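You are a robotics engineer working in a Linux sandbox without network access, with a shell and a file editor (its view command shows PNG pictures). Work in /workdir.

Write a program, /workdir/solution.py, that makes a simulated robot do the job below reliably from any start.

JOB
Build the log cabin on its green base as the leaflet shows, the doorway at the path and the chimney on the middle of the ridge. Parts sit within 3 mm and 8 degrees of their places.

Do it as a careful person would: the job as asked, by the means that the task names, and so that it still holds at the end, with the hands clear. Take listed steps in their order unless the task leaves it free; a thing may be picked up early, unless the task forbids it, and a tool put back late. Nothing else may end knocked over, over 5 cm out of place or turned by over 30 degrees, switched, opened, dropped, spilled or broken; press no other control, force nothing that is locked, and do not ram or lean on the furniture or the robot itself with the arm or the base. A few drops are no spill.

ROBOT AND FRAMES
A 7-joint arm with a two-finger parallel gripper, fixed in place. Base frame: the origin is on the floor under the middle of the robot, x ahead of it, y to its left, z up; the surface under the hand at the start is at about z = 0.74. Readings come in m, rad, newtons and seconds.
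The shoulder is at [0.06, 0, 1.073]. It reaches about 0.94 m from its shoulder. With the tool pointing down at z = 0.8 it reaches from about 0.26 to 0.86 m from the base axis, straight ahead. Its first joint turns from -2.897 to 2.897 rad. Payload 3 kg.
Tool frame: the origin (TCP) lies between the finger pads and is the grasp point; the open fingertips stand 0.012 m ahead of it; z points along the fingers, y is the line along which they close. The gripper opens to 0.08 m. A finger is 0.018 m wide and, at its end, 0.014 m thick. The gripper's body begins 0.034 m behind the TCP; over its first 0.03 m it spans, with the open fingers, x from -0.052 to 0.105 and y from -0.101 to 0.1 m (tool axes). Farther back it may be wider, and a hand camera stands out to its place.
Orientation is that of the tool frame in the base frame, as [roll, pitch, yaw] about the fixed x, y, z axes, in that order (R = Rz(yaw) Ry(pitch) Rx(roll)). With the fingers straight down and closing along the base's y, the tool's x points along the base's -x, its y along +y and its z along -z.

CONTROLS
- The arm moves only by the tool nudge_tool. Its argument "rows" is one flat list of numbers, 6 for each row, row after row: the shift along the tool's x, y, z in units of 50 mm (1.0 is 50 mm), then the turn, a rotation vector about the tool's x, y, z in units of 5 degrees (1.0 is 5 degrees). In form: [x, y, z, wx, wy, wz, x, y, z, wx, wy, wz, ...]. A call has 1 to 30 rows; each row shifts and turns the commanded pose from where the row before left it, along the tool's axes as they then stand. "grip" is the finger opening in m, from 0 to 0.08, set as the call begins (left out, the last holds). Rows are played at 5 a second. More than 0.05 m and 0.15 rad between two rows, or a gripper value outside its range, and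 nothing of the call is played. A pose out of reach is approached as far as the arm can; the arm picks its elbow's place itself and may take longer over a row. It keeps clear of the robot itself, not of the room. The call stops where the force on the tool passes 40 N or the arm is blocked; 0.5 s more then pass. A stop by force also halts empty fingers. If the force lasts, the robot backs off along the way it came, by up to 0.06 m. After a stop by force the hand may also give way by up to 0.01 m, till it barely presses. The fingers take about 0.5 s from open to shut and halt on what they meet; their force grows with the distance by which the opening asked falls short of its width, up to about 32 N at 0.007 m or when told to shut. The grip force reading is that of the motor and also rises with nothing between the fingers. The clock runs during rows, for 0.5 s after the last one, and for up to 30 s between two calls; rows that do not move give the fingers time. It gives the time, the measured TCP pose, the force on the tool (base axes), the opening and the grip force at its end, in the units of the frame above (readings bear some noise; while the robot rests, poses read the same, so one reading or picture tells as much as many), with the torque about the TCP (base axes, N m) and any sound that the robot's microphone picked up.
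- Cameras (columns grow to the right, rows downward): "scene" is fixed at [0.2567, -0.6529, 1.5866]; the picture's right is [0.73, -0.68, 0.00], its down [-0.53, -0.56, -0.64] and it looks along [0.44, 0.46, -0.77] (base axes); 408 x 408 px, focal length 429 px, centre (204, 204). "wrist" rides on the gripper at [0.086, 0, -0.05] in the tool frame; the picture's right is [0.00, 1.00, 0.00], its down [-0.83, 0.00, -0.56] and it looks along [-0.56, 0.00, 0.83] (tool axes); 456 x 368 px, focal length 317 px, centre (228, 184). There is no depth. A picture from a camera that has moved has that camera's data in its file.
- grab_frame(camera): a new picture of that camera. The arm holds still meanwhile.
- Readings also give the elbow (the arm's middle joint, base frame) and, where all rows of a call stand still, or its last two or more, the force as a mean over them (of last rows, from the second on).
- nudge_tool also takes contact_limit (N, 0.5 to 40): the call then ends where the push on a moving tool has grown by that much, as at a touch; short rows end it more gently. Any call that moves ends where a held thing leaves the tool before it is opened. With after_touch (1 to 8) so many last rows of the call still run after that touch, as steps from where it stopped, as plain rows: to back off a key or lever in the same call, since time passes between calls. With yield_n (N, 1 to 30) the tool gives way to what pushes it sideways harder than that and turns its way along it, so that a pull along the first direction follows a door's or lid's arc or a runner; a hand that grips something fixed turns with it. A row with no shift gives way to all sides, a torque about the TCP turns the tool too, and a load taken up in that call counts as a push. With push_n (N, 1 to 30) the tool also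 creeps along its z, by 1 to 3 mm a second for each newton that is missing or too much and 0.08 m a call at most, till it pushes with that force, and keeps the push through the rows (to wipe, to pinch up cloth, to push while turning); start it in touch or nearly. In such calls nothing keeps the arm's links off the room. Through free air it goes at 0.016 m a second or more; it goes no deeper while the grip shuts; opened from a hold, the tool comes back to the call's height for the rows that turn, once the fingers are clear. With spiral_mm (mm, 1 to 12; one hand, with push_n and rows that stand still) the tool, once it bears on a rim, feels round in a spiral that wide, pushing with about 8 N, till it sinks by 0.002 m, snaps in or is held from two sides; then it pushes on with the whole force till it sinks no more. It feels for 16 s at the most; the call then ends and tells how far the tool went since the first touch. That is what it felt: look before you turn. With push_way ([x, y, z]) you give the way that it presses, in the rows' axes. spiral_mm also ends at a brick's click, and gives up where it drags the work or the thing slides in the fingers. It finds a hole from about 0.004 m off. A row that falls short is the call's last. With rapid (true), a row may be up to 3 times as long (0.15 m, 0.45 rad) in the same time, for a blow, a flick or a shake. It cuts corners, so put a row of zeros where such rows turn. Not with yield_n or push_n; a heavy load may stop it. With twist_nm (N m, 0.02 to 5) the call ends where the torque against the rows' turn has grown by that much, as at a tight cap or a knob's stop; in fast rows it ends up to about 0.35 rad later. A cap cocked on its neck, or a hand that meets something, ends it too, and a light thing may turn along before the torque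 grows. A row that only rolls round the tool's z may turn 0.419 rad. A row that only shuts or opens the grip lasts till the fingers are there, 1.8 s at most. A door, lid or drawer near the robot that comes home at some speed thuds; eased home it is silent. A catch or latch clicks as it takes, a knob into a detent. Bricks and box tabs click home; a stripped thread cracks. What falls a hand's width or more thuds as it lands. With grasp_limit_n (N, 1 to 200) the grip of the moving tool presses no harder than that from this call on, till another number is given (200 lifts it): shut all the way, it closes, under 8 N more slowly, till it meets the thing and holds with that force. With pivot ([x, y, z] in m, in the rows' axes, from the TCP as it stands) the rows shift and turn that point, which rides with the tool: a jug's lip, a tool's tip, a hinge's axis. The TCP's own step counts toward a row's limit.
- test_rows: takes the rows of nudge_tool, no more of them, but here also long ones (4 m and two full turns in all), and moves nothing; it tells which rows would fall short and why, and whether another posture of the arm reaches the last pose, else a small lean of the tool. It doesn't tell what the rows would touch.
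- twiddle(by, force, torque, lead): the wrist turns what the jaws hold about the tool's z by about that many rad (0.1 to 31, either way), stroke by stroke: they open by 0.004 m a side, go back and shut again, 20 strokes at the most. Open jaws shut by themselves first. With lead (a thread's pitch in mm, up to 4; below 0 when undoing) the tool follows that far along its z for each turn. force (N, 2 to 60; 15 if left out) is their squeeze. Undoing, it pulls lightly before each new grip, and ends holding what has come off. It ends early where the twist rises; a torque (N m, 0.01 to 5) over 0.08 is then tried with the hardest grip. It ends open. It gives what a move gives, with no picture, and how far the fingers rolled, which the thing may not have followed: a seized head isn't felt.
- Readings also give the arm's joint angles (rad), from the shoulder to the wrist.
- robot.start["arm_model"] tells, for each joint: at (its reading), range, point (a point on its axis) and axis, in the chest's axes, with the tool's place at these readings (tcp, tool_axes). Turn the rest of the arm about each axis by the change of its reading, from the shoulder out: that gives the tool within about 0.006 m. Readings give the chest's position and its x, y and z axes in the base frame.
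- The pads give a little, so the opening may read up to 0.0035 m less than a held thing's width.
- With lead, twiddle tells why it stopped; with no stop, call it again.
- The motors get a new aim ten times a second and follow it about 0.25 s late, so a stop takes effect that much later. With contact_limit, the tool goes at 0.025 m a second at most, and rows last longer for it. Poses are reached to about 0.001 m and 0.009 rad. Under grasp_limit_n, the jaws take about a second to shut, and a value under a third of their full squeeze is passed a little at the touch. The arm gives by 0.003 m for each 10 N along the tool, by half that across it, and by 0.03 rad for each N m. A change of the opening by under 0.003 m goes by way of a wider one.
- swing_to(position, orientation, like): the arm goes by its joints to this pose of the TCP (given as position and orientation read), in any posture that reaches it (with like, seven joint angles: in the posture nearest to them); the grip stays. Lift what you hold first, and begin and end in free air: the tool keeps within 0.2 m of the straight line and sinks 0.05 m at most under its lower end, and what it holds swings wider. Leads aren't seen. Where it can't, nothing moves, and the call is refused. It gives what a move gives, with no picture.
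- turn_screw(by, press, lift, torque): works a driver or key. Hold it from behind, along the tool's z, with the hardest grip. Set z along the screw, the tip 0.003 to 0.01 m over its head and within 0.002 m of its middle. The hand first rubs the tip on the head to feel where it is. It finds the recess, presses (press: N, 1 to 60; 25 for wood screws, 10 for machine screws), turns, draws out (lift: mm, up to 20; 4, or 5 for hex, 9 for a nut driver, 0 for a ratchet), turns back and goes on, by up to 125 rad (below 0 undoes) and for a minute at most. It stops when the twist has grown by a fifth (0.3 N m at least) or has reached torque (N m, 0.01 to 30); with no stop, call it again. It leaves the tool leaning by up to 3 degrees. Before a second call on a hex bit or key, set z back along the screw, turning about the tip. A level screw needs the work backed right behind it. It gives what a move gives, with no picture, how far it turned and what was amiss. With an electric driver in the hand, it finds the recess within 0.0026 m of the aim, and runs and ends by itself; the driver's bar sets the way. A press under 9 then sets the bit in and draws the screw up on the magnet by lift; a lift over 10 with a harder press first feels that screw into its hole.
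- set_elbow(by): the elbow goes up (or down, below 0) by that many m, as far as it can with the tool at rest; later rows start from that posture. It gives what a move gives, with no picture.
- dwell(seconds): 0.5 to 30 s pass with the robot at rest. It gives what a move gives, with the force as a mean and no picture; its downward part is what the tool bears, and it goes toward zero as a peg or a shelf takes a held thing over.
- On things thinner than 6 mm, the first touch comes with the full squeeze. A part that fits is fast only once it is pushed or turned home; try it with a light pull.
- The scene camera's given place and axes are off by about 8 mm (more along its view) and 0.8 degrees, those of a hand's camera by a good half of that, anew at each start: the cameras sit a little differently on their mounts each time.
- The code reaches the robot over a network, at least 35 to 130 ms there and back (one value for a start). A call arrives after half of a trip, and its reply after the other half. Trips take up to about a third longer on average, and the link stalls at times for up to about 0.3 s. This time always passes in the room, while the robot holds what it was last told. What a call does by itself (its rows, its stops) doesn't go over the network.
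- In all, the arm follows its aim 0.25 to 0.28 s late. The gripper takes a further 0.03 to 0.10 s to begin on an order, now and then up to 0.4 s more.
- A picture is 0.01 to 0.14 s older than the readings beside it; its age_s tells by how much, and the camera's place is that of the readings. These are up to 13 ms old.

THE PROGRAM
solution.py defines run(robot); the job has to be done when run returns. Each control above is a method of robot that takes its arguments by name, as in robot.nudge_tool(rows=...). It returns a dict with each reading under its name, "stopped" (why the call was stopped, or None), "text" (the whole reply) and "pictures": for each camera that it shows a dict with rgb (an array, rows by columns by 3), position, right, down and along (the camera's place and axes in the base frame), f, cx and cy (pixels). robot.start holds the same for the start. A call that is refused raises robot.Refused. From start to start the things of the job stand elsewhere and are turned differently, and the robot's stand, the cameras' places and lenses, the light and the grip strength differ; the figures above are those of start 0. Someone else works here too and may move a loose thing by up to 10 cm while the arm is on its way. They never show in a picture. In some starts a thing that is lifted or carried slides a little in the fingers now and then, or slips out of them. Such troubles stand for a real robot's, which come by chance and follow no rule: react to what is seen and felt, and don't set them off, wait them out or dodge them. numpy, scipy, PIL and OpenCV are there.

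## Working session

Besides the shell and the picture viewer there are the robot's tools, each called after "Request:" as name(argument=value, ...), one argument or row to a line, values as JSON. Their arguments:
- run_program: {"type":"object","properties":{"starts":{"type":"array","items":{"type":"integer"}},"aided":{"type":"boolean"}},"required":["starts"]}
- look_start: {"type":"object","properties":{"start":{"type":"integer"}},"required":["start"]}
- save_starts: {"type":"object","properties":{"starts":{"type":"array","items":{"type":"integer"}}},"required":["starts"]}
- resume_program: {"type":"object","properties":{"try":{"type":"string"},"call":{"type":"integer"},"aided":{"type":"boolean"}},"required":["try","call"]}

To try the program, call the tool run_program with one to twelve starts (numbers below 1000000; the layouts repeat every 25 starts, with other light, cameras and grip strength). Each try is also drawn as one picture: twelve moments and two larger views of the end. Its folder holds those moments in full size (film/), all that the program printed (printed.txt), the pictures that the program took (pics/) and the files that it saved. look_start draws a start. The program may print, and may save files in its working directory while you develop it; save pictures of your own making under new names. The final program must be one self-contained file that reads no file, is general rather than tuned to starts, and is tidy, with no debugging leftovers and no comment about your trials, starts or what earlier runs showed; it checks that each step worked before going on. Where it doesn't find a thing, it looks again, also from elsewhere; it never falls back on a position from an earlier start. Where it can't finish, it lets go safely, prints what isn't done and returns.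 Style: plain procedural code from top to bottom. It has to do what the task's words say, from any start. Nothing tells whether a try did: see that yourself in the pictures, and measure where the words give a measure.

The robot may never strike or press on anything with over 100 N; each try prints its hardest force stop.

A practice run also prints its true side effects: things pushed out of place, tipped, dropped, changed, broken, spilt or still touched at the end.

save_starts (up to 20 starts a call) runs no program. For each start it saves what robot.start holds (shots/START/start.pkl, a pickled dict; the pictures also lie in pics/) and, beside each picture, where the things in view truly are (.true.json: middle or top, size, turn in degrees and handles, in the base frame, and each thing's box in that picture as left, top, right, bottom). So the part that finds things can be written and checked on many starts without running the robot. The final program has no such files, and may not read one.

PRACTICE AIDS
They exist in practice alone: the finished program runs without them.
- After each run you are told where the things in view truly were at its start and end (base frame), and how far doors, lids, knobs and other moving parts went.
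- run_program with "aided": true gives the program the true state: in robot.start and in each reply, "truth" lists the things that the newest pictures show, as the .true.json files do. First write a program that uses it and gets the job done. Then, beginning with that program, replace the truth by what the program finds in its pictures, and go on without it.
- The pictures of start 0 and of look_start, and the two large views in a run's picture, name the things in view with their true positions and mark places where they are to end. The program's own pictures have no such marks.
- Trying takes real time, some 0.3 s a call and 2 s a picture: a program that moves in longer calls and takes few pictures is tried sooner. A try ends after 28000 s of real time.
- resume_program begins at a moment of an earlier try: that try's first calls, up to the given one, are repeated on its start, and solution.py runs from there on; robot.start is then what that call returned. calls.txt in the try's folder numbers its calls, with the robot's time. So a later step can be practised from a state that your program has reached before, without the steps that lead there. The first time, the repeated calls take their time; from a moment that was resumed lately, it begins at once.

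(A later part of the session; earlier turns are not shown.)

```bash
cd /workdir && cat src/10_kit.py src/20_arm.py
```

```text
"""Builds the toy log cabin on its green base, in the order of the leaflet.

Parts are found by fitting their outlines to pictures of the hand camera.
Poses are 4 x 4 matrices. Shapes are given in mm, everything else in m and rad.
"""
from itertools import product

import cv2
import numpy as np
from scipy.optimize import linprog
from scipy.spatial.transform import Rotation

MM = 0.001
DEG = np.pi / 180


# ---------------------------------------------------------------- geometry

def shift(x=0.0, y=0.0, z=0.0):
    pose = np.eye(4)
    pose[:3, 3] = x, y, z
    return pose


def turn(x=0.0, y=0.0, z=0.0):
    pose = np.eye(4)
    pose[:3, :3] = cv2.Rodrigues(np.array([x, y, z], float))[0]
    return pose


def inverse(pose):
    back = np.eye(4)
    back[:3, :3] = pose[:3, :3].T
    back[:3, 3] = -pose[:3, 3] @ pose[:3, :3]
    return back


def apply(pose, points):
    return np.asarray(points) @ pose[:3, :3].T + pose[:3, 3]


def stepped(pose, step):
    """The pose after a shift and a turn (six numbers) in its own axes."""
    return pose @ shift(*step[:3]) @ turn(*step[3:])


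def step_between(first, second):
    relative = inverse(first) @ second
    return np.r_[relative[:3, 3], Rotation.from_matrix(relative[:3, :3]).as_rotvec()]


def gap_between(first, second):
    """Distance and angle between two poses."""
    step = step_between(first, second)
    return np.linalg.norm(step[:3]), np.linalg.norm(step[3:])


def heading(vector):
    return np.arctan2(vector[1], vector[0])


def wrap(angle, middle=0.0):
    return (angle - middle + np.pi) % (2 * np.pi) - np.pi + middle


def ramp(value, low, high):
    return np.clip((value - low) / (high - low), 0, 1)


def grid(*axes):
    return np.stack(np.meshgrid(*axes, indexing="ij"), -1).reshape(-1, len(axes))


def prism(polygon, axis, low, high, colour=None):
    """A convex solid: a polygon drawn out along one axis."""
    polygon = np.array(polygon, float)
    if cv2.contourArea(polygon.astype(np.float32), True) < 0:
        polygon = polygon[::-1]
    sides = np.roll(polygon, -1, 0) - polygon
    normals = np.insert(np.c_[sides[:, 1], -sides[:, 0]], axis, 0, 1)
    normals /= np.linalg.norm(normals, axis=1)[:, None]
    near, far = (np.insert(polygon, axis, end, 1) * MM for end in (low, high))
    along = np.eye(3)[axis]
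    edges = []
    for i in range(len(polygon)):
        edges += [(near[i], far[i], normals[i - 1], normals[i]),
                  (near[i - 1], near[i], normals[i - 1], -along),
                  (far[i - 1], far[i], normals[i - 1], along)]
    planes = np.vstack([np.c_[normals, (normals * near).sum(1)],
                        np.r_[-along, -low * MM], np.r_[along, high * MM]])
    return {"planes": planes, "edges": np.array(edges), "corners": np.vstack([near, far]),
            "colour": colour}


def box(x0, x1, y0, y1, z0, z1, colour=None):
    return prism([(y0, z0), (y1, z0), (y1, z1), (y0, z1)], 0, min(x0, x1), max(x0, x1), colour)


def outside(solid, points):
    """How far points lie outside a solid (below zero: inside)."""
    return (points @ solid["planes"][:, :3].T - solid["planes"][:, 3]).max(1)


def first_hit(solids, eye, points):
    """Where the rays from the eye meet the solids; 1 is at the points themselves."""
    first = np.full(len(points), np.inf)
    for solid in solids:
        normals, offsets = solid["planes"][:, :3], solid["planes"][:, 3]
        slope = normals @ (points - eye).T + 1e-15
        meet = (offsets - normals @ eye)[:, None] / slope
        enter = np.where(slope < 0, meet, 0).max(0)
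        leave = np.where(slope > 0, meet, np.inf).min(0)
        first = np.where(enter < leave, np.minimum(first, enter), first)
    return first


# ---------------------------------------------------------------- the kit

COURSE = 9.7        # rise from one layer of logs to the next
HALF_LONG = 71      # from the cabin's middle to an end wall
HALF_WIDE = 40      # from the cabin's middle to a side wall
LAWN = 24           # height of the base
BOARD = 8.8         # height of the boards that the parts are laid out on
APEX = 42.6         # height of a gable
EAVE = 58.4         # from a gable's middle to the lip that holds the roof
RIDGE = 101.9       # from the lawn to where the undersides of the roof meet
SLOPE = 30.4 * DEG


def rounded(half, bottom, top, radius):
    """Cross-section of a log."""
    centres = [(half - radius, top - radius), (radius - half, top - radius),
               (radius - half, bottom + radius), (half - radius, bottom + radius)]
    return np.array([(y + radius * np.cos(a), z + radius * np.sin(a))
                     for k, (y, z) in enumerate(centres)
                     for a in (k + np.linspace(0, 1, 4)) * np.pi / 2])


def log_solids(half, notches, y=0, sill=False):
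    section = rounded(7.2, -9.55, 9.55, 2.8)
    if sill:
        section = np.vstack([section[:8], [(-7.2, 0), (7.2, 0)]])
    cuts = [0.5 - half] + [x + side for x in notches for side in (-8.5, 8.5)] + [half - 0.5]
    thick = [prism(section + (y, 0), 0, a, b, "wood") for a, b in zip(cuts[::2], cuts[1::2])]
    return thick + [box(a, b, y - 7.2, y + 7.2, 0 if sill else -4.5, 4.5, "wood")
                    for a, b in zip(cuts[1::2], cuts[2::2])]


def gable_solids():
    def top(x):
        return x, APEX - abs(x) * np.tan(SLOPE)

    wing = [[(31.8, 4.7), (48.4, 4.7), top(48.4), top(31.8)],
            [(48.4, 0), (EAVE, 0), top(EAVE), top(48.4)],
            [(EAVE, 0), (65.8, 0), (65.8, 9.5), (60.4, 12.6), top(EAVE)]]
    polygons = [[(-31.8, 0), (31.8, 0), top(31.8), top(0), top(-31.8)]]
    polygons += [np.array(polygon) * (side, 1) for polygon in wing for side in (-1, 1)]
    return [prism(np.array(polygon) - (0, APEX / 2), 1, -7.1, 7.1, "red") for polygon in polygons]


def make_shape(solids, hull, flips):
    """Solids with points along their edges, a coarser hull, and the half turns that keep them alike."""
    samples, colours = [], []
    for solid in solids:
        for start, end, normal_a, normal_b in solid["edges"]:
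            length = np.linalg.norm(end - start)
            count = int(np.clip(round(length / (2 * MM)), 1, 8 + length / (6 * MM)))
            points = start + (end - start) * (np.arange(count)[:, None] + 0.5) / count
            for other in solids:
                if other is not solid:
                    points = points[outside(other, points) > (0.1 * MM if other["colour"] == solid["colour"] else -0.1 * MM)]
            samples += [(point, (end - start) / length, normal_a, normal_b) for point in points]
            colours += [solid["colour"]] * len(points)
    corners = np.vstack([solid["corners"] for solid in hull])
    return {"solids": solids, "hull": hull, "samples": np.array(samples),
            "colours": np.array(colours), "corners": corners,
            "radius": np.linalg.norm(corners, axis=1).max(),
            "alike": [np.eye(4)] + [turn(*np.pi * np.eye(3)[axis]) for axis in flips]}


def log_shape(half, notches):
    return make_shape(log_solids(half, notches), [box(-half, half, -7, 7, -9.5, 9.5)], (0, 1, 2))


# Each part has its origin in the middle, x along its length (the chimney: along its groove)
# and z up. The base has it on the lawn under the cabin's middle, with the path towards -x,
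# the leaflet in the middle of its foot, with x pointing away from the reader, and the
# workbench that stands to the right of the table has it on the table's edge.
SHAPES = {
    "side log": log_shape(90, (-HALF_LONG, HALF_LONG)),
    "end log": log_shape(59, (-HALF_WIDE, HALF_WIDE)),
    "door log": log_shape(21, (0,)),
    "gable": make_shape(
        gable_solids(),
        [prism([(-66, -21.3), (66, -21.3), (66, -10), (0, 21.3), (-66, -10)], 1, -7, 7)], (2,)),
    "roof panel": make_shape(
        [box(-101.7, 101.7, -32.3, 32.3, -5.5, -1.5, "green"),
         prism(rounded(6.4, -1.5, 11.6, 2.9), 0, -94.6, 94.6, "wood"),
         box(50, 61, -17.5, 17.5, -11.5, -5.5, "wood"),
         box(-61, -50, -17.5, 17.5, -11.5, -5.5, "wood")],
        [box(-102, 102, -32.5, 32.5, -5.5, -1.5), box(-95, 95, -6.5, 6.5, -1.5, 11.5),
         box(-61, 61, -17.5, 17.5, -11.5, -5.5)], (2,)),
    "chimney": make_shape(
        [box(-13.4, 13.4, -15.1, 15.1, 16.7, 21.5, "grey")]
        + [prism([(0, -13.4), (y, -21.5), (y, 16.7), (0, 16.7)], 0, -11.9, 11.9, "grey")
           for y in (-13.9, 13.9)],
        [box(-13.5, 13.5, -15.2, 15.2, 16.7, 21.5), box(-12, 12, -14, 14, -21.5, 16.7)], (2,)),
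    "base": make_shape(
        [box(-149, 119.2, -84.2, 84.2, -LAWN, 0, "lawn"), box(-148.5, -79, -17, 17, -1, 0.2, "path")]
        + log_solids(90, (-HALF_LONG, HALF_LONG), -HALF_WIDE, sill=True)
        + log_solids(90, (-HALF_LONG, HALF_LONG), HALF_WIDE, sill=True),
        [box(-150, 120, -85, 85, -LAWN, 0), box(-90, 90, -47, -33, 0, 9.5),
         box(-90, 90, 33, 47, 0, 9.5)], ()),
    "leaflet": make_shape(
        [prism([(0, 0), (2, 0), (150, 259), (148, 260)], 1, -210, 210, "paper")],
        [prism([(0, 0), (190, 0), (152, 260), (148, 260)], 1, -210, 210)], ()),
    "site": make_shape([], [box(-92, 92, -62, 62, 0, 150)], ()),
    "workbench": make_shape([], [box(-900, 400, -600, -2, -20, 136), box(-900, 400, -600, -50, 0, 700)], ()),
}

# The ways in which a part may lie, the upright one first.
UPRIGHT, ON_SIDE, ON_END = np.eye(4), turn(x=np.pi / 2), turn(y=np.pi / 2)
LIES = {
    "side log": [UPRIGHT, ON_SIDE],
    "end log": [UPRIGHT, ON_SIDE],
    "door log": [UPRIGHT, ON_SIDE, ON_END],
    "gable": [turn(x=angle * DEG) for angle in (0, 35, -35, 60, -60, 90, -90)],
    "roof panel": [turn(x=angle * DEG) for angle in (0, 156, -156, 180)],
    "chimney": [UPRIGHT, turn(x=np.pi), turn(x=88 * DEG), turn(y=88 * DEG)],
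}


def make_thing(kind, pose):
    return {"kind": kind, "shape": SHAPES[kind], "pose": pose, "moves": 0}


def hulls(things):
    return [(thing["shape"]["hull"], thing["pose"]) for thing in things]


def building_steps():
    """The leaflet's steps: each part with its pose on the base."""
    def across(x, y, z):
        return shift(x * MM, y * MM, z * MM) @ turn(z=np.pi / 2)

    steps = []
    for layer in (1, 3, 5):
        z = layer * COURSE
        if layer < 5:
            steps += [("door log", across(-HALF_LONG, y, z)) for y in (-HALF_WIDE, HALF_WIDE)]
        else:
            steps += [("end log", across(-HALF_LONG, 0, z))]
        steps += [("end log", across(HALF_LONG, 0, z))]
        steps += [("side log", shift(0, y * MM, (z + COURSE) * MM)) for y in (-HALF_WIDE, HALF_WIDE)]
    steps += [("gable", across(x, 0, 6 * COURSE + APEX / 2)) for x in (HALF_LONG, -HALF_LONG)]
    ridge = shift(z=RIDGE * MM)
    down_slope = EAVE / np.cos(SLOPE) - 32.3
    steps += [("roof panel", ridge @ turn(x=-side * SLOPE) @ shift(0, side * down_slope * MM, 5.5 * MM))
              for side in (1, -1)]
    return steps + [("chimney", ridge @ shift(z=(4 / np.cos(SLOPE) + 13.4) * MM))]


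STEPS = building_steps()
# ---------------------------------------------------------------- the arm

DOWN = np.diag([-1.0, 1.0, -1.0, 1.0])
TIP = 12 * MM       # from the grasp point to the fingertips
WIDE_OPEN = 0.08


def hand_body_points():
    """Points on the palm, the cameras and the wrist, in the tool frame."""
    palm = [(x, y, min(-34, 11 - abs(y) / 2)) for x in (-20, 0, 20) for y in np.linspace(-101, 101, 21)]
    flanks = grid((-30, 30), np.linspace(-103, 103, 9), (-60, -85, -112))
    camera = [(x, y, z) for x, z in ((35, -34), (52, -34), (70, -36), (88, -44), (106, -59), (106, -88))
              for y in (-16, 0, 16)]
    bracket = [(x, y, z) for x, z in ((-36, -36), (-53, -45), (-53, -70)) for y in (-36, -18, 0, 18, 36)]
    wrist = [(55 * np.cos(a), 55 * np.sin(a), z)
             for a in np.arange(12) * np.pi / 6 for z in (-130, -180, -230, -290)]
    return np.vstack([palm, flanks, camera, bracket, wrist]) * MM


HAND_BODY = hand_body_points()
FINGER_GRID = grid((-9, -3, 3, 9), (0, 0.5, 1), (12, 6, 0, -10, -22)) * (MM, 1, MM)


def finger_points(opening):
    points = FINGER_GRID.copy()
    points[:, 1] = opening / 2 + points[:, 1] * (14 * MM + 0.26 * (TIP - points[:, 2]))
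    return np.vstack([points, points * (1, -1, 1)])


def finger_solids(opening):
    """The fingers, a little enlarged, for masking them out of pictures."""
    inner = opening / MM / 2 - 0.8
    section = np.array([(inner, 13.5), (inner + 16, 13.5), (inner + 22, -6), (inner + 40, -40), (inner, -40)])
    return [prism(section * (side, 1), 0, -11.5, 11.5) for side in (-1, 1)]


def tool_pose(reading):
    pose = shift(*reading["position"])
    pose[:3, :3] = Rotation.from_euler("xyz", reading["orientation"]).as_matrix()
    return pose


def arm_posture(world, pose):
    """Distance from shoulder to wrist, and the hand's turn away from the arm's plane."""
    along = pose[:3, 2]
    arm = pose[:3, 3] - 0.207 * along - world["shoulder"]
    out = arm - (arm @ along) * along
    stretch = np.hypot(np.linalg.norm(out) - 0.088, arm @ along)
    return stretch, wrap(np.arctan2(-out @ pose[:3, 1], -out @ pose[:3, 0]), 45 * DEG)


def reachable(world, pose):
    stretch, twist = arm_posture(world, pose)
    outward = pose[:2, 2] @ pose[:2, 3] / np.linalg.norm(pose[:2, 3])
    return 0.235 < stretch < 0.708 and -104 * DEG < twist < 194 * DEG and outward > -0.55


def clearance(world, points, ignore=None):
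    """Least distance from points to the table, the walls and the things around."""
    least = points[:, 2].min() - world["table"]
    in_room = apply(inverse(world["leaflet"]["pose"]), points)
    least = min(least, 0.53 - in_room[:, 1].max(), 0.2 - in_room[:, 0].max())
    low, high = points.min(0), points.max(0)
    for thing in [world["workbench"], world["leaflet"], world["base"]] + world["boards"] + world["loose"] + world["built"]:
        shape = thing["shape"]
        corners = apply(thing["pose"], shape["corners"])
        if thing is not ignore and max((corners.min(0) - high).max(), (low - corners.max(0)).max()) < least:
            local = apply(inverse(thing["pose"]), points)
            least = min([least] + [outside(solid, local).min() for solid in shape["hull"]])
    return least


def hand_points(world, opening):
    """Points on the hand and on the part that it holds, in the tool frame."""
    points = [HAND_BODY, finger_points(opening)]
    if world["held"]:
        points.append(apply(world["hold"], world["held"]["shape"]["samples"][::5, 0]))
    return np.vstack(points)


def play(world, path, **options):
    """Moves the tool through the poses, one a row. Tells whether it went all the way."""
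    for first in range(0, len(path), 30):
        poses = [world["aim"]] + path[first:first + 30]
        steps = np.array([step_between(a, b) for a, b in zip(poses, poses[1:])])
        rows = steps / np.repeat([0.05, 5 * DEG], 3)
        reading = world["robot"].nudge_tool(rows=rows.round(6).ravel().tolist(), **options)
        world.update(reading=reading, tool=tool_pose(reading), aim=poses[-1])
        distance, angle = gap_between(world["tool"], world["aim"])
        if reading["stopped"] or distance > 8 * MM or angle > 3 * DEG:
            world["aim"] = world["tool"]
            return False
    return True


def straight(start, goal, pace=0.03):
    """Poses along a straight line, at most one pace apart."""
    step = step_between(start, goal)
    count = int(max(np.linalg.norm(step[:3]) / pace, np.linalg.norm(step[3:]) / 0.1)) + 1
    return [stepped(start, step * (k + 1) / count) for k in range(count)]


def polar(pose):
    """A tool pose as bearing, radius, height, turn about the vertical and lean (two numbers)."""
    lean = np.cross((0, 0, -1), pose[:3, 2])
    lean *= np.arccos(np.clip(-pose[2, 2], -1, 1)) / max(np.linalg.norm(lean), 1e-9)
    bearing = heading(pose[:3, 3])
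    yaw = wrap(heading(-(turn(*-lean) @ pose)[:3, 0]), bearing + 45 * DEG)
    return np.array([bearing, np.hypot(*pose[:2, 3]), pose[2, 3], yaw, lean[0], lean[1]])


def sweep(start, goal):
    """Poses on an arc round the robot that turns the wrist the way its joint allows."""
    first, change = polar(start), polar(goal) - polar(start)
    way = np.linalg.norm([change[0] * (first[1] + max(change[1], 0)), change[1], change[2]])
    count = int(max(way / 0.045, (abs(change[3]) + np.linalg.norm(change[4:])) / 0.14)) + 1
    path = []
    for k in range(count):
        bearing, radius, z, yaw, lean_x, lean_y = first + change * (k + 1) / count
        path.append(shift(radius * np.cos(bearing), radius * np.sin(bearing), z)
                    @ turn(lean_x, lean_y) @ turn(z=yaw) @ DOWN)
    return path


def drawn_in(world, pose):
    """The pose, moved towards or away from the robot as far as the arm's length asks for."""
    outward = pose[:2, 3] / np.linalg.norm(pose[:2, 3])
    for _ in range(60):
        stretch = arm_posture(world, pose)[0]
        if 0.23 < stretch < 0.711:
            break
        pose = shift(*outward * np.sign(0.5 - stretch) * 3 * MM) @ pose
    return pose


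def route(world, goal, opening):
    """The lowest way to the goal that keeps the hand and its load clear."""
    start = world["aim"]
    points = hand_points(world, max(opening, world["reading"]["gripper_width"]))
    floor = world["table"] + (22 if world["held"] else 44) * MM
    best, best_room = None, -np.inf
    for height in start[2, 3] + np.arange(0, 0.3, 0.015):
        up, over = (drawn_in(world, shift(z=max(0, height - pose[2, 3])) @ pose) for pose in (start, goal))
        across = [drawn_in(world, pose) for pose in sweep(up, over)]
        checks = [apply(pose, points) for a, b in zip([up] + across, across) for pose in straight(a, b, 0.016)]
        room = min(min(clearance(world, check), check[:, 2].min() - floor) for check in checks)
        if room > best_room + MM:
            best, best_room = straight(start, up) + [up] + across + [over] + straight(over, goal), room
        if room > 14 * MM:
            break
    return best


def unwind(world):
    """Brings the arm, high over the table, back into a posture with the elbow up."""
    bearing = heading(world["base"]["pose"][:3, 3])
    rest = turn(z=bearing) @ shift(0.5, 0, world["table"] + 0.38) @ DOWN
    if not play(world, route(world, rest, 0)):
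        slide(world, (0, 0, rest[2, 3] - world["tool"][2, 3]), 0.03)
    if world["tool"][2, 3] > rest[2, 3] - 0.1:
        try:
            reading = world["robot"].swing_to(
                position=rest[:3, 3].tolist(), orientation=Rotation.from_matrix(rest[:3, :3]).as_euler("xyz").tolist(),
                like=[bearing, 0, 0, 2.2, 0, 1.2, -0.8])
            world.update(reading=reading, tool=tool_pose(reading), aim=tool_pose(reading))
        except world["robot"].Refused:
            log("   REFUSED swing", np.array(world["reading"]["joint angles"]))
            print("The arm keeps its posture.")
    log("   unwound", np.array(world["reading"]["joint angles"]), quiet=abs(world["reading"]["joint angles"][2]) < 0.9)


def travel(world, goal, **options):
    """Goes to the goal, unwinding the arm where that is needed. Tells whether it got there."""
    if not world["held"] and abs(world["reading"]["joint angles"][0] - heading(world["tool"][:3, 3])) > 1.5:
        unwind(world)
    if play(world, route(world, goal, options.get("grip", 0)), **options):
        return True
    log("   SHORT", np.array(world["reading"]["joint angles"]), world["tool"][:3, 3] / MM, np.array(arm_posture(world, world["tool"])), world["reading"]["text"][-150:].replace("\n", " "))
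    if world["reading"]["stopped"]:
        return False
    unwind(world)
    return play(world, route(world, goal, options.get("grip", 0)), **options)


def steer(world, goal, points, tolerance):
    """Corrects the aim until these points of the tool frame stand where the goal puts them."""
    for _ in range(8):
        errors = (apply(world["tool"], points) - apply(goal, points)) * (1, 1, 0.5)
        if np.linalg.norm(errors, axis=1).max() < tolerance:
            break
        if not play(world, [stepped(world["aim"], 0.6 * step_between(world["tool"], goal))]):
            return False
    return True


def slide(world, way, pace, **options):
    """Shifts the aim in a straight line."""
    return play(world, straight(world["aim"], shift(*way) @ world["aim"], pace), **options)


def set_grip(world, opening):
    play(world, [world["aim"]] * 4, grip=opening)
    return world["reading"]["gripper_width"]
```

```bash
cd /workdir && cat src/60_plan.py
```

```text
# ---------------------------------------------------------------- choosing the next move

HOVER = 50 * MM     # the hand takes its close look from this far back
BY_ENDS = turn(z=np.pi / 2)


def lean(pose):
    """Angle between the fingers and straight down."""
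    return np.arccos(np.clip(-pose[2, 2], -1, 1))


def both_ways(*angles):
    return sorted({sign * angle for angle in angles for sign in (1, -1)})


def along(*offsets, z=0):
    return [(x, 0, z) for x in offsets]


SQUARE = [(pitch, 0) for pitch in both_ways(0, 10, 20, 30, 40, 45, 50)]
ASKEW = list(product(both_ways(0, 20, 30), both_ways(8, 15, 21)))
STEEP = [(pitch, 0) for pitch in both_ways(60, 90, 125, 135, 180)]


def grasps(kind, frame, width, centres, depths, leans, cost=0):
    """Tool poses on a part. The fingers close along the frame's y; the first centre and depth are the best.

    A grasp is steady enough to build with if it is square, nearly upright, and shows the camera the part's end.
    The slack is what a grasp needs in extra opening where it is askew.
    """
    found, shape = [], SHAPES[kind]
    for centre, depth, (pitch, roll) in product(centres, depths, leans):
        square = shift(*np.array(centre) * MM) @ frame @ turn(y=pitch * DEG) @ shift(z=depth * MM) @ DOWN
        x, _, z = apply(inverse(square), shape["samples"][:, 0]).T
        covered = TIP - z[abs(x) < 9 * MM].min()
        pose = square @ shift(z=TIP - covered / 2) @ turn(x=roll * DEG) @ shift(z=covered / 2 - TIP)
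        slack = covered * np.sin(abs(roll) * DEG)
        room = [min(outside(solid, apply(pose, points)).min() for solid in shape["hull"])
                for points in (HAND_BODY, finger_points((width + 5) * MM + slack))]
        x, _, z = apply(inverse(pose), shape["corners"]).T
        if room[0] > 10 * MM and room[1] > 0.5 * MM:
            found.append({"pose": pose, "square": square, "width": width * MM, "slack": slack,
                          "steady": cost == roll == 0 and lean(pose) < 21 * DEG and (x + 0.07 * z).max() < 78 * MM,
                          "cost": cost + np.linalg.norm(np.subtract(centre, centres[0])) / 25
                          + abs(depth - depths[0]) / 4 + abs(pitch) / 15 + abs(roll) / 5})
    return found


GRASPS = {
    "side log": grasps("side log", UPRIGHT, 14, along(-20, -35, -50, 0, 20, 50, 80), (6, 9, 12, 14.5), SQUARE + ASKEW)
    + grasps("side log", ON_SIDE, 19, along(-20, -50, 0, 20, 50), (8, 11, 14.5), SQUARE + ASKEW),
    "end log": grasps("end log", UPRIGHT, 14, along(0, -10, 10, -20, 20, -50, 50), (6, 9, 12, 14.5), SQUARE + ASKEW)
    + grasps("end log", ON_SIDE, 19, along(0, -10, 10, -20, 20), (8, 11, 14.5), SQUARE + ASKEW),
    "door log": grasps("door log", BY_ENDS, 42, along(0), (6, 8, 11, 14.5), SQUARE + STEEP)
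    + grasps("door log", UPRIGHT, 14, along(0, -14, 14), (6, 9, 12), SQUARE + ASKEW + STEEP, cost=2)
    + grasps("door log", ON_SIDE, 19, along(-14, 14), (8, 11), SQUARE + ASKEW, cost=4),
    "gable": grasps("gable", UPRIGHT, 14, along(0) + along(-20, 20, z=-6) + along(-40, 40, z=-10), (7, 12, 17),
                    SQUARE + ASKEW)
    + grasps("gable", ON_SIDE, APEX, along(0), (12, 10, 15), SQUARE + ASKEW),
    "roof panel": grasps("roof panel", UPRIGHT, 13, along(-28, -45, 0, 25, 50, -70, 70, z=5), (7, 9.5, 12, 14),
                         SQUARE + ASKEW)
    + grasps("roof panel", turn(x=np.pi) @ BY_ENDS, 11, along(-55.5, 55.5, z=-8.5), (11, 14, 16, 18), SQUARE + STEEP),
    "chimney": grasps("chimney", BY_ENDS, 27, along(0, z=14), (3, 7), SQUARE + ASKEW + STEEP)
    + grasps("chimney", UPRIGHT, 30, along(0, z=14), (3, 7), SQUARE + ASKEW + STEEP)
    + grasps("chimney", BY_ENDS, 24, along(0, z=-10), (5, 8), STEEP, cost=1)
    + grasps("chimney", UPRIGHT, 28, along(0, z=-14), (5, 8), STEEP, cost=1),
}

# The ways to set a part down for a better grasp, the most helpful first. From a slight tilt it rights itself.
HELPFUL_LIES = {
    "side log": [UPRIGHT, ON_END, ON_SIDE],
    "end log": [UPRIGHT, ON_END, ON_SIDE],
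    "door log": [UPRIGHT, turn(x=15 * DEG), ON_SIDE, ON_END],
    "gable": [UPRIGHT],
    "roof panel": [UPRIGHT, turn(x=73 * DEG), turn(x=156 * DEG)],
    "chimney": [UPRIGHT, turn(x=10 * DEG), turn(y=10 * DEG), ON_SIDE, ON_END, turn(x=np.pi)],
}


def hand_fits(world, pose, opening, part):
    """Whether the hand can come to this pose and leave it again, and has not failed there before."""
    way = [pose @ shift(z=-back) for back in (0, HOVER / 2, HOVER)]
    return (all(reachable(world, step) for step in way)
            and all(clearance(world, apply(step, finger_points(opening)), part) > 1.4 * MM
                    and clearance(world, apply(step, HAND_BODY), part) > 4 * MM for step in way)
            and all(abs(apply(pose, HAND_BODY) - apply(failed, HAND_BODY)).max() > 8 * MM for failed in world["failed"]))


def best_access(world, part, poses, grasp, gaps):
    """The easiest way to have the grasp on the part at one of the poses: cost, pose and opening."""
    options = [(np.inf, None, None)]
    for pose in (pose @ alike for pose in poses for alike in part["shape"]["alike"]):
        if lean(pose @ grasp["pose"]) < 58 * DEG:
            stretch, twist = arm_posture(world, pose @ grasp["pose"])
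            cost = ramp(stretch, 0.67, 0.71) + ramp(abs(twist - 45 * DEG), 90 * DEG, 150 * DEG)
            for rank, opening in enumerate(grasp["width"] + grasp["slack"] + np.array(gaps) * MM):
                if cost + 0.5 * rank < options[-1][0] and hand_fits(world, pose @ grasp["pose"], opening, part):
                    options.append((cost + 0.5 * rank, pose, opening))
    return options[-1]


def best_move(world, parts, goals, choices):
    """The easiest way to bring one of the parts to one of the goals with one of the grasps, or None."""
    best, least = None, np.inf
    for grasp in sorted(choices, key=lambda grasp: grasp["cost"]):
        if grasp["cost"] >= least:
            break
        for part in parts:
            taking, start, opening = best_access(world, part, [part["pose"]], grasp, (5,) if grasp["slack"] else (20, 12, 7))
            if grasp["cost"] + taking < least:
                leaving, goal, _ = best_access(world, part, goals, grasp, (4,) if grasp["slack"] else (8,))
                if grasp["cost"] + taking + leaving < least:
                    least = grasp["cost"] + taking + leaving
                    best = {"part": part, "grasp": grasp, "start": start, "opening": opening, "goal": goal, "final": False}
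    return best


def free_spots(world, part):
    """Level places with room for the part and the hand, the best first."""
    spots = apply(world["leaflet"]["pose"], grid(np.arange(-0.48, -0.1, 0.02), np.arange(-0.4, 0.38, 0.02), (0,)))
    spots[:, 2] = ground(world, spots)
    others = np.vstack([apply(thing["pose"], thing["shape"]["samples"][::9, 0])
                        for thing in [world["base"]] + world["loose"] if thing is not part])
    room = np.linalg.norm(spots[:, None, :2] - others[:, :2], axis=2).min(1) - part["shape"]["radius"]
    room = np.minimum(room, 0.08)
    for angle in np.arange(12) * np.pi / 6:
        rim = spots + apply(turn(z=angle), (part["shape"]["radius"] + 8 * MM, 0, 0))
        room[abs(ground(world, rim) - spots[:, 2]) > MM] -= 0.02
    costs = (0.08 * np.linalg.norm(spots - part["pose"][:3, 3], axis=1) - room
             + 0.3 * np.maximum(abs(np.linalg.norm(spots[:, :2], axis=1) - 0.58) - 0.08, 0))
    chosen = []
    for spot in spots[np.argsort(costs)]:
        if len(chosen) < 3 and all(np.linalg.norm(spot - other) > 0.08 for other in chosen):
            chosen.append(spot)
    return chosen


def spare_poses(world, part, lie):
    """The part in this lie on the free spots, turned every way, the least turned first."""
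    rise = -apply(lie, part["shape"]["corners"])[:, 2].min()
    yaws = heading(part["pose"][:3, 0]) + np.array([0, 30, -30, 60, -60, 90, -90, 120, -120, 150, -150, 180]) * DEG
    return [shift(*spot + (0, 0, rise)) @ turn(z=yaw) @ lie for spot in free_spots(world, part) for yaw in yaws]


def plan_aside(world, part):
    """A move that brings the part to a free spot, lying better than it does or at least as well, or None."""
    for lie in HELPFUL_LIES[part["kind"]]:
        same = any((part["pose"] @ alike)[2, :3] @ lie[2, :3] > 0.9 for alike in part["shape"]["alike"])
        if same and part["moves"] > 2:
            return None
        move = best_move(world, [part], spare_poses(world, part, lie), GRASPS[part["kind"]])
        if move or same:
            return move
    return None


def plan_raise(world, part, pose):
    """A stroke in which the pad of one finger tips a gable that leans like this on to its foot, or None."""
    pose = max((pose @ alike for alike in part["shape"]["alike"]), key=lambda pose: pose[2, 1])
    tilt = np.arctan2(pose[2, 1], pose[2, 2])
    if part["kind"] != "gable" or not 20 * DEG < tilt < 72 * DEG:
        return None
    hinge = pose @ shift(0, -7.1 * MM, -APEX / 2 * MM)
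    arc = [apply(hinge @ turn(x=-angle), (0, 0, APEX * MM)) for angle in np.arange(0, tilt - 12 * DEG, 3 * DEG)]
    upright = hinge @ turn(x=-tilt)
    back = -5 * MM * upright[:3, 1]
    for roll, flip in product((12, 0), (0, np.pi)):
        hand = upright @ turn(x=roll * DEG) @ shift(0, WIDE_OPEN / 2, TIP - 4 * MM) @ turn(z=flip) @ DOWN
        path = [shift(*point - hinge[:3, 3]) @ hand for point in [arc[0] + back] + arc + [arc[-1] + back]]
        if all(hand_fits(world, tool, WIDE_OPEN, part) for tool in (path[0], path[-2])):
            return {"part": part, "path": path, "opening": WIDE_OPEN, "options": {"contact_limit": 8}}
    return None


def plan_lean(world, part):
    """A move that props a fallen gable on the edge of a board, from where it can be raised, or None."""
    if part["kind"] != "gable":
        return None
    goals, slant = [], 28 * DEG
    propped = shift(0, BOARD * MM / np.tan(slant), -BOARD * MM) @ turn(x=np.pi / 2 - slant) @ shift(0, 7.1 * MM, APEX / 2 * MM)
    for board, side, offset in product(world["boards"], range(4), (0, -0.06, 0.06)):
        half = board["shape"]["corners"][:, 1 - side % 2].max()
        goal = board["pose"] @ turn(z=side * np.pi / 2) @ shift(offset, half) @ propped
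        points = apply(shift(z=5 * MM) @ goal, part["shape"]["samples"][::5, 0])
        if clearance(world, points, part) > 2 * MM and plan_raise(world, part, goal):
            goals.append(goal)
    return best_move(world, [part], goals, GRASPS["gable"])


def drag_ways(world, part, others):
    """Points of the part with the ways that are free for them, those first that lead most towards a free spot."""
    target, points = free_spots(world, part)[0], apply(part["pose"], part["shape"]["samples"][::3, 0])
    end = max(part["shape"]["corners"][:, 0].max() - 22 * MM, 0)
    found = []
    for offset, angle in product(both_ways(0, end / 2, end), np.arange(0, 360, 15) * DEG):
        point = apply(part["pose"], (offset, 0, 0))
        near = points[np.linalg.norm(points - point, axis=1) < 40 * MM]
        for count in range(1, 13):
            way = apply(turn(z=angle), (count * 10 * MM, 0, 0))
            if (ground(world, near + way, others) - near[:, 2]).max() > 5 * MM:
                break
            if count % 4 == 0:
                found.append((np.linalg.norm(point + way - target) - np.linalg.norm(point - target), point, way))
    return [entry[1:] for entry in sorted(found, key=lambda entry: entry[0])]


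def pressing_pose(world, part, point, way):
    """A tool pose with the shut fingertips on the part over the point, from which they can go the way. Or None."""
    for pitch, yaw in product((0, 20, 35, 45), (0, 30, -30, 60, -60, 90, -90)):
        tool = turn(z=heading(point) + yaw * DEG) @ turn(y=-pitch * DEG) @ DOWN
        tool = shift(*point - apply(tool, (-9 * MM * (pitch > 0), 0, TIP))) @ tool
        if reachable(world, tool) and reachable(world, shift(*way) @ tool):
            tips = apply(tool, finger_points(0))
            tool = shift(z=(ground(world, tips, [part]) - tips[:, 2]).max()) @ tool
            if all(hand_fits(world, shift(*share * way) @ tool, 0, part) for share in (0, 1, 0.5)):
                return tool
    return None


def plan_drag(world, part):
    """A stroke in which the fingertips draw the part to where it can be grasped, or else nearer to that. Or None."""
    others = [thing for thing in [world["leaflet"], world["workbench"]] + world["loose"] + world["built"] if thing is not part]
    strokes = []
    for point, way in drag_ways(world, part, others):
        tool = pressing_pose(world, part, point, way) if len(strokes) < 30 else None
        if tool is not None:
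            strokes.append({"part": part, "path": [tool] * 6 + straight(tool, shift(*way) @ tool, 5.1 * MM), "opening": 0,
                            "options": {"push_n": 4, "push_way": (-tool[2, :3]).tolist()}})
            pose = shift(*way) @ part["pose"]
            for _ in range(4):
                pose = resting(world, part["shape"], pose, others)
            if any(best_access(world, part, [pose], grasp, (7,))[2] for grasp in GRASPS[part["kind"]] if not grasp["slack"]):
                return strokes[-1]
    return strokes[0] if strokes else None


def distance_between(first, second, lift=0.0):
    """Least distance from the first thing, lifted by so much, to the second."""
    points = apply(inverse(second["pose"]) @ shift(z=lift) @ first["pose"], first["shape"]["samples"][:, 0])
    return min(outside(solid, points).min() for solid in second["shape"]["hull"])


def uncovered(world, parts):
    """Those of the parts that have no loose part lying on them."""
    return [part for part in parts
            if all(distance_between(part, other, 10 * MM) > -3 * MM for other in world["loose"] if other is not part)]


def plan_move(world):
    """The next move: the next part to its place, or else one that makes room for that. None if there is none."""
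    kind, place = STEPS[len(world["built"])]
    site = make_thing("site", world["base"]["pose"])
    in_the_way = [part for part in world["loose"] if distance_between(part, site) < 0]
    wanted = in_the_way or [part for part in world["loose"] if part["kind"] == kind]
    if len(in_the_way) < 2 and all(part["kind"] == kind for part in wanted):
        steady = [grasp for grasp in GRASPS[kind] if grasp["steady"]]
        move = best_move(world, uncovered(world, wanted), [world["base"]["pose"] @ place], steady)
        if move:
            return dict(move, final=True)
    crowding = [part for part in world["loose"]
                if part["moves"] == 0 and any(part is not other and distance_between(part, other) < 30 * MM for other in wanted)]
    for part in uncovered(world, wanted + crowding + (world["built"][-1:] if in_the_way else [])):
        move = plan_aside(world, part) or plan_raise(world, part, part["pose"]) or plan_lean(world, part)
        if move:
            return move
    for part in uncovered(world, wanted + crowding):
        move = plan_drag(world, part)
        if move:
            return move
    return None
```

```bash
cd /workdir && cat src/70_move.py src/80_run.py
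```

```text
# ---------------------------------------------------------------- moving a part

def other_lies(world, part):
    """The part's pose and the others that it could be mistaken for."""
    pose, shape = part["pose"], part["shape"]
    guesses = [resting(world, shape, pose), resting(world, shape, pose @ (BY_ENDS if part["kind"] == "chimney" else ON_SIDE))]
    return [pose] + [guess for guess in guesses if abs(guess[2, 3] - pose[2, 3]) < 5 * MM]


def holding(world, grasp):
    """Whether the fingers stand as far apart as this grasp needs."""
    return -4 * MM < world["reading"]["gripper_width"] - grasp["width"] < 1.5 * MM + grasp["slack"]


def look_closely(world, part):
    """Refits the part to a new picture. Tells whether it lies as expected."""
    view, shape = snap(world), part["shape"]
    score, pose = best_fit(world, part["kind"], other_lies(world, part), [view], (12, 8, 5, 3, 2), part)
    settled = resting(world, shape, pose)
    if abs(apply(settled, shape["corners"]) - apply(pose, shape["corners"])).max() < 3 * MM:
        pose = fit(shape, settled, [view], (5, 3, 2), leeway(5, 5, 0.1, 0.1, 0.1, 5, inverse(settled)),
                   hulls(neighbours(world, shape, pose[:3, 3], part)))
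    debug(world, "close", view, part["kind"], pose, part["pose"], score)
    distance, angle = gap_between(part["pose"], pose)
    if score > 0.45:
        part["pose"] = pose
    else:
        world["doubt"] = pose[:3, 3]
    return score > 0.45 and distance < 4 * MM and angle < 7 * DEG


def still_there(world, part):
    """Whether a new picture shows the part where it was seen last."""
    view = snap(world)
    score, pose = best_fit(world, part["kind"], [part["pose"]], [view], (4, 2), part)
    debug(world, "close", view, part["kind"], pose, part["pose"], score)
    return score > (0.7 if part["shape"]["radius"] > 0.05 else 0.5) and gap_between(part["pose"], pose)[0] < 3 * MM


def approach(world, goal, opening):
    """Lowers the open fingers to the goal, gently. Tells whether nothing was in their way."""
    ready = goal @ shift(z=-22 * MM)
    if play(world, straight(world["aim"], ready, 15 * MM) + [ready]) and steer(world, ready, finger_points(opening), 1.2 * MM):
        play(world, [world["aim"] @ shift(z=depth * MM) for depth in (4, 7, 10, 13, 16, 18, 19.5, 21, 22)], contact_limit=5)
    return gap_between(goal, world["tool"])[0] < 3.7 * MM


def reach_for(world, move):
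    """Brings the open fingers round the part. Tells whether they are there."""
    part, grasp = move["part"], move["grasp"]
    part["pose"] = move["start"]
    free = travel(world, part["pose"] @ grasp["pose"] @ shift(z=-HOVER), grip=move["opening"])
    for second_time in (False, True):
        if free and not look_closely(world, part):
            if world["doubt"] is None:
                return False
            break
        if not free or not approach(world, part["pose"] @ grasp["pose"], move["opening"]):
            break
        if second_time or grasp["slack"] or still_there(world, part):
            return True
        withdraw(world)
    log("   blocked", step_between(part["pose"] @ grasp["pose"], world["tool"]) / U, world["reading"]["wrist_force"], (world["reading"]["stopped"] or "")[:40])
    world["failed"].append(move["start"] @ grasp["pose"])
    world["doubt"] = part["pose"][:3, 3]
    return False


def withdraw(world):
    slide(world, -world["aim"][:3, 2] * HOVER, 10 * MM)


def pick_up(world, move):
    """Grips the part and lifts it. Tells whether it is in the hand."""
    part, grasp = move["part"], move["grasp"]
    if reach_for(world, move):
        miss = step_between(part["pose"] @ grasp["pose"], world["tool"]) * (1, 0, 1, 0, 1, 0)
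        set_grip(world, 0)
        log("   width", world["reading"]["gripper_width"], world["reading"]["wrist_force"], (miss / U)[[0, 2]], (step_between(part["pose"] @ grasp["pose"], world["tool"]) / U)[[0, 2]], quiet=holding(world, grasp))
        if holding(world, grasp):
            forget(world, part)
            part["moves"] += 1
            world.update(held=part, hold=inverse(stepped(grasp["pose"], miss)), failed=[])
            slide(world, (0, 0, 25 * MM), 6 * MM)
            return True
        set_grip(world, move["opening"])
        world["failed"].append(move["start"] @ grasp["pose"])
        world["doubt"] = part["pose"][:3, 3]
    withdraw(world)
    return False


def stroke(world, move):
    """Draws or tips a part with the fingertips, which leaves it to be found anew."""
    part, path = move["part"], move["path"]
    planned = part["pose"]
    if travel(world, path[0] @ shift(z=-HOVER), grip=move["opening"]) and look_closely(world, part):
        path = [shift(*(part["pose"] - planned)[:3, 3]) @ pose for pose in path]
        if approach(world, path[0], move["opening"]):
            play(world, path[1:], **move["options"])
        log("   stroke", (world["tool"] - path[-1])[:3, 3] / MM, world["reading"]["wrist_force"], (world["reading"]["stopped"] or "")[:60])
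        world["aim"] = world["tool"]
        withdraw(world)
    world["failed"].append(move["path"][0])
    world["doubt"] = path[-1][:3, 3]


def measure_hold(world, grasp):
    """Sees how the held part sits between the fingers, where its weight may have made it sink and tip.

    Gives the view and the score of the fit.
    """
    view, shape, hold, tool = snap(world), world["held"]["shape"], world["hold"], world["tool"]
    holds = [hold, inverse(grasp["square"])] if grasp["slack"] else [hold]
    down = -tool[2, :3] * (1, 0, 1)
    tipping = np.clip(np.cross(hold[:3, 3], down)[1] / (12 * MM), -1, 1)
    fits = []
    for pitch, depth, doubt, start in product((0, 6, 13, 22), (0, 3, 8), (0.3, 2), holds):
        stiffness = leeway(doubt, 0.5, 5, 0.1 + grasp["slack"] / MM, 2, 0.3, inverse(hold))
        guess = tool @ shift(*depth * MM * down) @ turn(y=tipping * pitch * DEG) @ start
        pose = fit(shape, guess, [view], (8, 5, 3, 2) if pitch + depth + doubt > 1 else (4, 3, 2), stiffness)
        fits.append((agreement(shape, pose, [view]) - 0.005 * (pitch + depth + 5 * doubt), pose))
    score, pose = max(fits, key=lambda entry: entry[0])
    debug(world, "hold", view, world["held"]["kind"], pose, tool @ hold, score)
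    if score > 0.35:
        world["hold"] = inverse(tool) @ pose
    return view, score


def height_over(world, goal):
    return (world["tool"] @ world["hold"] - goal)[2, 3]


def lower(world, goal, above, below):
    """Lowers the held part on to the goal until it touches. Gives how far above the goal that was."""
    ready = shift(z=above) @ goal @ inverse(world["hold"])
    load = apply(world["hold"], world["held"]["shape"]["corners"])
    if play(world, straight(world["aim"], ready, 5 * MM) + [ready], contact_limit=5) and steer(world, ready, load, 0.6 * MM):
        slide(world, (0, 0, -above - below), 1.2 * MM, contact_limit=4)
    log("   seat", step_between(goal, world["tool"] @ world["hold"]) / U, world["reading"]["wrist_force"], world["reading"]["gripper_width"], (world["reading"]["stopped"] or "free")[-50:])
    return height_over(world, goal)


def likeliest_offset(misses):
    """Where the notches most likely mesh, given the offsets at which they did not."""
    offsets = grid(np.linspace(-3, 3, 25), np.linspace(-3, 3, 25)) * MM
    chances = np.exp(-np.hypot(np.linalg.norm(offsets, axis=1), 0.7 * MM) / (0.6 * MM))
    for miss in misses:
        chances *= 1 - 0.5 * ramp(abs(offsets - miss).max(1), MM, 0.3 * MM)
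    return offsets[np.argmax(chances)]


def rub(world, goal):
    """Rubs the held part lightly over the logs towards the goal, so that it sinks in where the notches mesh.

    Gives how far above the goal it ends.
    """
    world["aim"] = world["tool"]
    way = (goal - world["tool"] @ world["hold"])[:3, 3] * (1, 1, 0)
    path = straight(world["tool"], shift(*way) @ world["tool"], 0.25 * MM)
    play(world, path + path[-1:] * 2, push_n=2, push_way=(-world["tool"][2, :3]).tolist())
    world["aim"] = world["tool"]
    if height_over(world, goal) < 3.2 * MM:
        slide(world, (0, 0, -7 * MM), 1.2 * MM, contact_limit=3)
    log("   rub", step_between(goal, world["tool"] @ world["hold"]) / U, world["reading"]["wrist_force"])
    return height_over(world, goal)


def seat(world, grasp, goal):
    """Sets the held part into its place on the cabin. Tells whether it has sunk in there."""
    part, misses = world["held"], []
    notched = part["kind"] not in ("roof panel", "chimney")
    if part["kind"] == "roof panel":
        # Set down a little way up the slope, it clears the gables' lips and then slides down to them.
        goal = goal @ shift(y=3 * MM * np.sign(goal[2, 1]))
    for _ in range(8):
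        view, score = measure_hold(world, grasp)
        if score < 0.3 and not misses or base_misfit(world, view, [(part["shape"]["hull"], world["tool"] @ world["hold"])]) > 0.12:
            return False
        for rubbing in (False, True, True, True) if notched else (False,):
            target = goal @ shift(*likeliest_offset(misses))
            height = rub(world, target) if rubbing else lower(world, target, 7 * MM, 5 * MM)
            if height < -4 * MM or height > 12 * MM or not holding(world, grasp):
                return False
            if height < 2.3 * MM:
                centre(world, shift(z=height + 0.3 * MM) @ goal)
                return True
            misses.append(step_between(shift(z=height) @ goal, world["tool"] @ world["hold"])[:2])
        slide(world, (0, 0, 5 * MM), 5 * MM)
    return False


def centre(world, goal):
    """Eases the seated part, and the logs under it within their play, towards the goal."""
    for _ in range(3):
        error = (goal - world["tool"] @ world["hold"])[:3, 3]
        if np.linalg.norm(error[:2]) < 0.8 * MM or not slide(world, 0.7 * error, MM, contact_limit=4):
            break
    log("   centred", step_between(goal, world["tool"] @ world["hold"]) / U, quiet=True)


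def release(world, pile):
    """Lets go of the held part, which joins the loose or the built ones, and withdraws."""
    part = world["held"]
    part["pose"] = world["tool"] @ world["hold"]
    set_grip(world, min(world["reading"]["gripper_width"] + 9 * MM, WIDE_OPEN))
    world[pile].append(part)
    world["held"] = None
    withdraw(world)


def set_aside(world, grasp, goals):
    """Puts the held part down on a free spot."""
    part = world["held"]
    measure_hold(world, grasp)
    actual = dict(grasp, pose=inverse(world["hold"]) @ shift(z=-3 * MM))
    goal = best_access(world, part, goals + spare_poses(world, part, UPRIGHT), actual, (0,))[1]
    if goal is None:
        goal = part["pose"]
    travel(world, shift(z=25 * MM) @ goal @ inverse(world["hold"]))
    if holding(world, grasp):
        measure_hold(world, grasp)
        lower(world, goal, 8 * MM, 15 * MM)
        release(world, "loose")


def deliver(world, move):
    """Carries the held part to its goal; if it will not go in there, to a free spot. Tells whether it is at its goal."""
    grasp = move["grasp"]
    if move["final"]:
        if travel(world, shift(z=25 * MM) @ move["goal"] @ inverse(world["hold"])) and seat(world, grasp, move["goal"]):
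            release(world, "built")
            return True
        slide(world, (0, 0, 25 * MM), 8 * MM)
    if holding(world, grasp):
        log("   aside", world["reading"]["gripper_width"])
        set_aside(world, grasp, [] if move["final"] else [move["goal"]])
    if not move["final"] and not world["held"]:
        return True
    log("   DROPPED", world["reading"]["clock"], world["tool"][:3, 3] / MM, world["reading"]["gripper_width"], quiet=not world["held"])
    world.update(held=None, doubt=world["tool"][:3, 3])
    return False
# ---------------------------------------------------------------- the job

def view_base(world, ahead, distance, yaw, tilt):
    away = world["leaflet"]["pose"][:3, 0]
    return look(world, world["base"]["pose"][:3, 3] + ahead * away, distance, heading(away) + yaw * DEG, tilt * DEG)


def sight_base(world):
    """Finds the base roughly from high above. Gives the view that shows it, or None."""
    last = world["base"]["pose"]
    for yaw, distance in ((0, 0.38), (0, 0.5), (60, 0.5), (-60, 0.5)):
        view = view_base(world, 0, distance, yaw, 18)
        poses = spot_base(view, last[2, 3])
        if poses:
            move_base(world, min(poses, key=lambda pose: gap_between(pose, last)[1]) if world["built"] else poses[0])
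            fit_base(world, [view], (10, 6, 3))
            return view
    return None


def place_room(world):
    """Finds the base in a wide picture, and puts the leaflet and the workbench where they stand to it."""
    picture = world["robot"].start["pictures"]["scene"]
    view = make_view(picture, colour_cast([picture["rgb"]]))
    for bearing in (0, 35, -35, None):
        poses = spot_base(view, world["table"] + LAWN * MM)
        if poses or bearing is None:
            break
        view = look(world, apply(turn(z=bearing * DEG), (0.55, 0, world["table"])), 0.45, bearing * DEG, 10 * DEG)
    if poses:
        middle = poses[0] @ shift(-15 * MM, 0, -LAWN * MM)
        world["base"]["pose"] = poses[0]
        world["leaflet"]["pose"] = middle @ turn(z=np.pi * (middle[:2, 0] @ middle[:2, 3] < 0)) @ shift(0.17)
        world["workbench"]["pose"] = world["leaflet"]["pose"] @ shift(y=-0.54)


def find_base(world):
    """Finds the base, and on it the camera's true seat on the hand. Gives the views of it, or None."""
    place_room(world)
    for _ in range(4):
        views = [sight_base(world)]
        if not views[0]:
            continue
        fit_leaflet(world, views, 90, 0)
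        for stance in ((0, 0.25, 80, 28), (-0.06, 0.15, 170, 22), (0.06, 0.15, 20, 46),
                       (0, 0.25, -80, 28), (-0.06, 0.15, 0, 10)):
            views.append(view_base(world, *stance))
            fit_mount(world, views, (16, 10, 6, 3, 2))
        log("cal", np.array([[base_misfit(world, view), agreement(SHAPES["base"], world["base"]["pose"], [view])] for view in views]).T.ravel())
        if all(base_misfit(world, view) < 0.03 for view in views):
            world["table"] = world["leaflet"]["pose"][2, 3] = world["base"]["pose"][2, 3] - LAWN * MM
            return views
        world["mount"] = np.eye(4)
        world["base"]["pose"][2, 3] = world["table"] + LAWN * MM
    return None


def follow_base(world):
    """Finds the base anew, in case it has been moved."""
    view = sight_base(world)
    if view:
        fit_base(world, [view, view_base(world, 0, 0.27, -80, 28), view_base(world, 0, 0.27, 80, 28)], (10, 6, 3, 2))
    debug(world, "FOLLOW", view, "base", world["base"]["pose"])


def in_place(world, number, views):
    """Refits the built part with this number to the views. Tells whether it is where the leaflet has it."""
    part = world["built"][number]
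    goal = world["base"]["pose"] @ STEPS[number][1]
    goal = min((goal @ alike for alike in part["shape"]["alike"]), key=lambda pose: gap_between(pose, part["pose"])[1])
    part["score"], pose = best_fit(world, part["kind"], [goal, part["pose"], shift(z=4.5 * MM) @ goal], views, (8, 5, 3, 2), part)
    debug(world, "check", views[-1], part["kind"], pose, goal, part["score"], views[0], quiet=number < len(world["built"]) - 1)
    if part["score"] < 0.45:
        return False
    part["pose"] = pose
    distance, angle = gap_between(goal, pose)
    lifted = (apply(pose, part["shape"]["corners"]) - apply(goal, part["shape"]["corners"]))[:, 2].max()
    return distance < 2.4 * MM and angle < 6 * DEG and lifted < 3 * MM


def check_cabin(world):
    """Looks whether the base and the newest parts are in place. Parts that are not count as loose again."""
    views = [snap(world)] if world["doubt"] is None else []
    for yaw in (80, -80, 0):
        views.append(view_base(world, 0, 0.27 + 0.004 * len(world["built"]), yaw, 28))
        if yaw == 80 and base_misfit(world, views[-1]) > 0.03:
            follow_base(world)
            views, world["doubt"] = [snap(world)], world["base"]["pose"][:3, 3]
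        wrong = [number for number in range(len(world["built"]))[-3:] if not in_place(world, number, views)]
        if not wrong:
            return
    world["loose"] += [part for part in world["built"][wrong[0]:] if part["score"] >= 0.45]
    world["built"] = world["built"][:wrong[0]]
    if not all_found(world):
        world["doubt"] = world["base"]["pose"][:3, 3]
    log("   WRONG", wrong)


def build(world):
    """Moves parts until the cabin stands or no move is left."""
    for _ in range(4 * len(STEPS)):
        if len(world["built"]) == len(STEPS):
            return
        if world["doubt"] is not None:
            search(world, world["doubt"])
            world["doubt"] = None
        move = plan_move(world)
        if move is None:
            world.update(loose=[], failed=[])
            find_parts(world, survey(world, 0, 0.34))
            search(world, world["base"]["pose"][:3, 3])
            move = plan_move(world)
        if move is None:
            return
        log(len(world["built"]), move["part"]["kind"], "t", world["reading"]["clock"], "from", move["part"]["pose"][:3, 3] / MM, move["part"]["pose"][2, :3], *(["stroke", (move["path"][-1] - move["path"][0])[:3, 3] / MM, move["path"][0][:3, 2]] if "path" in move else ["grasp", move["grasp"]["pose"][:3, 3] / MM, move["grasp"]["pose"][:3, 2], round(move["opening"] / MM), move["goal"][2, :3], move["final"]]))
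        if "path" in move:
            stroke(world, move)
        elif pick_up(world, move) and (not deliver(world, move) or move["final"]):
            check_cabin(world)


def take_stock(world):
    """Finds the base, its surroundings and the parts. Tells whether the base is there."""
    base_views = find_base(world)
    if base_views is None:
        return False
    views = survey(world, 0, 0.36)
    fit_leaflet(world, base_views + views, 24, 100)
    find_workbench(world, views)
    find_boards(world, views)
    find_parts(world, views)
    debug(world, "survey", views + base_views)
    return True


def run(robot):
    world = new_world(robot)
    if not take_stock(world):
        print("Not done: the base was not found, so nothing is built.")
        return
    if not all_found(world):
        find_parts(world, survey(world, 70 * DEG, 0.3))
    log("found", len(world["loose"]), "mount", step_between(np.eye(4), world["mount"]) / U, world["base"]["pose"][:3, 3] / MM)
    build(world)
    view_base(world, 0, 0.35, 80, 28)
    debug(world, "finish", None)
    if len(world["built"]) == len(STEPS):
        print("The cabin is built.")
    else:
        print("Not done: still to be placed:", ", ".join(kind for kind, _ in STEPS[len(world["built"]):]))
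```

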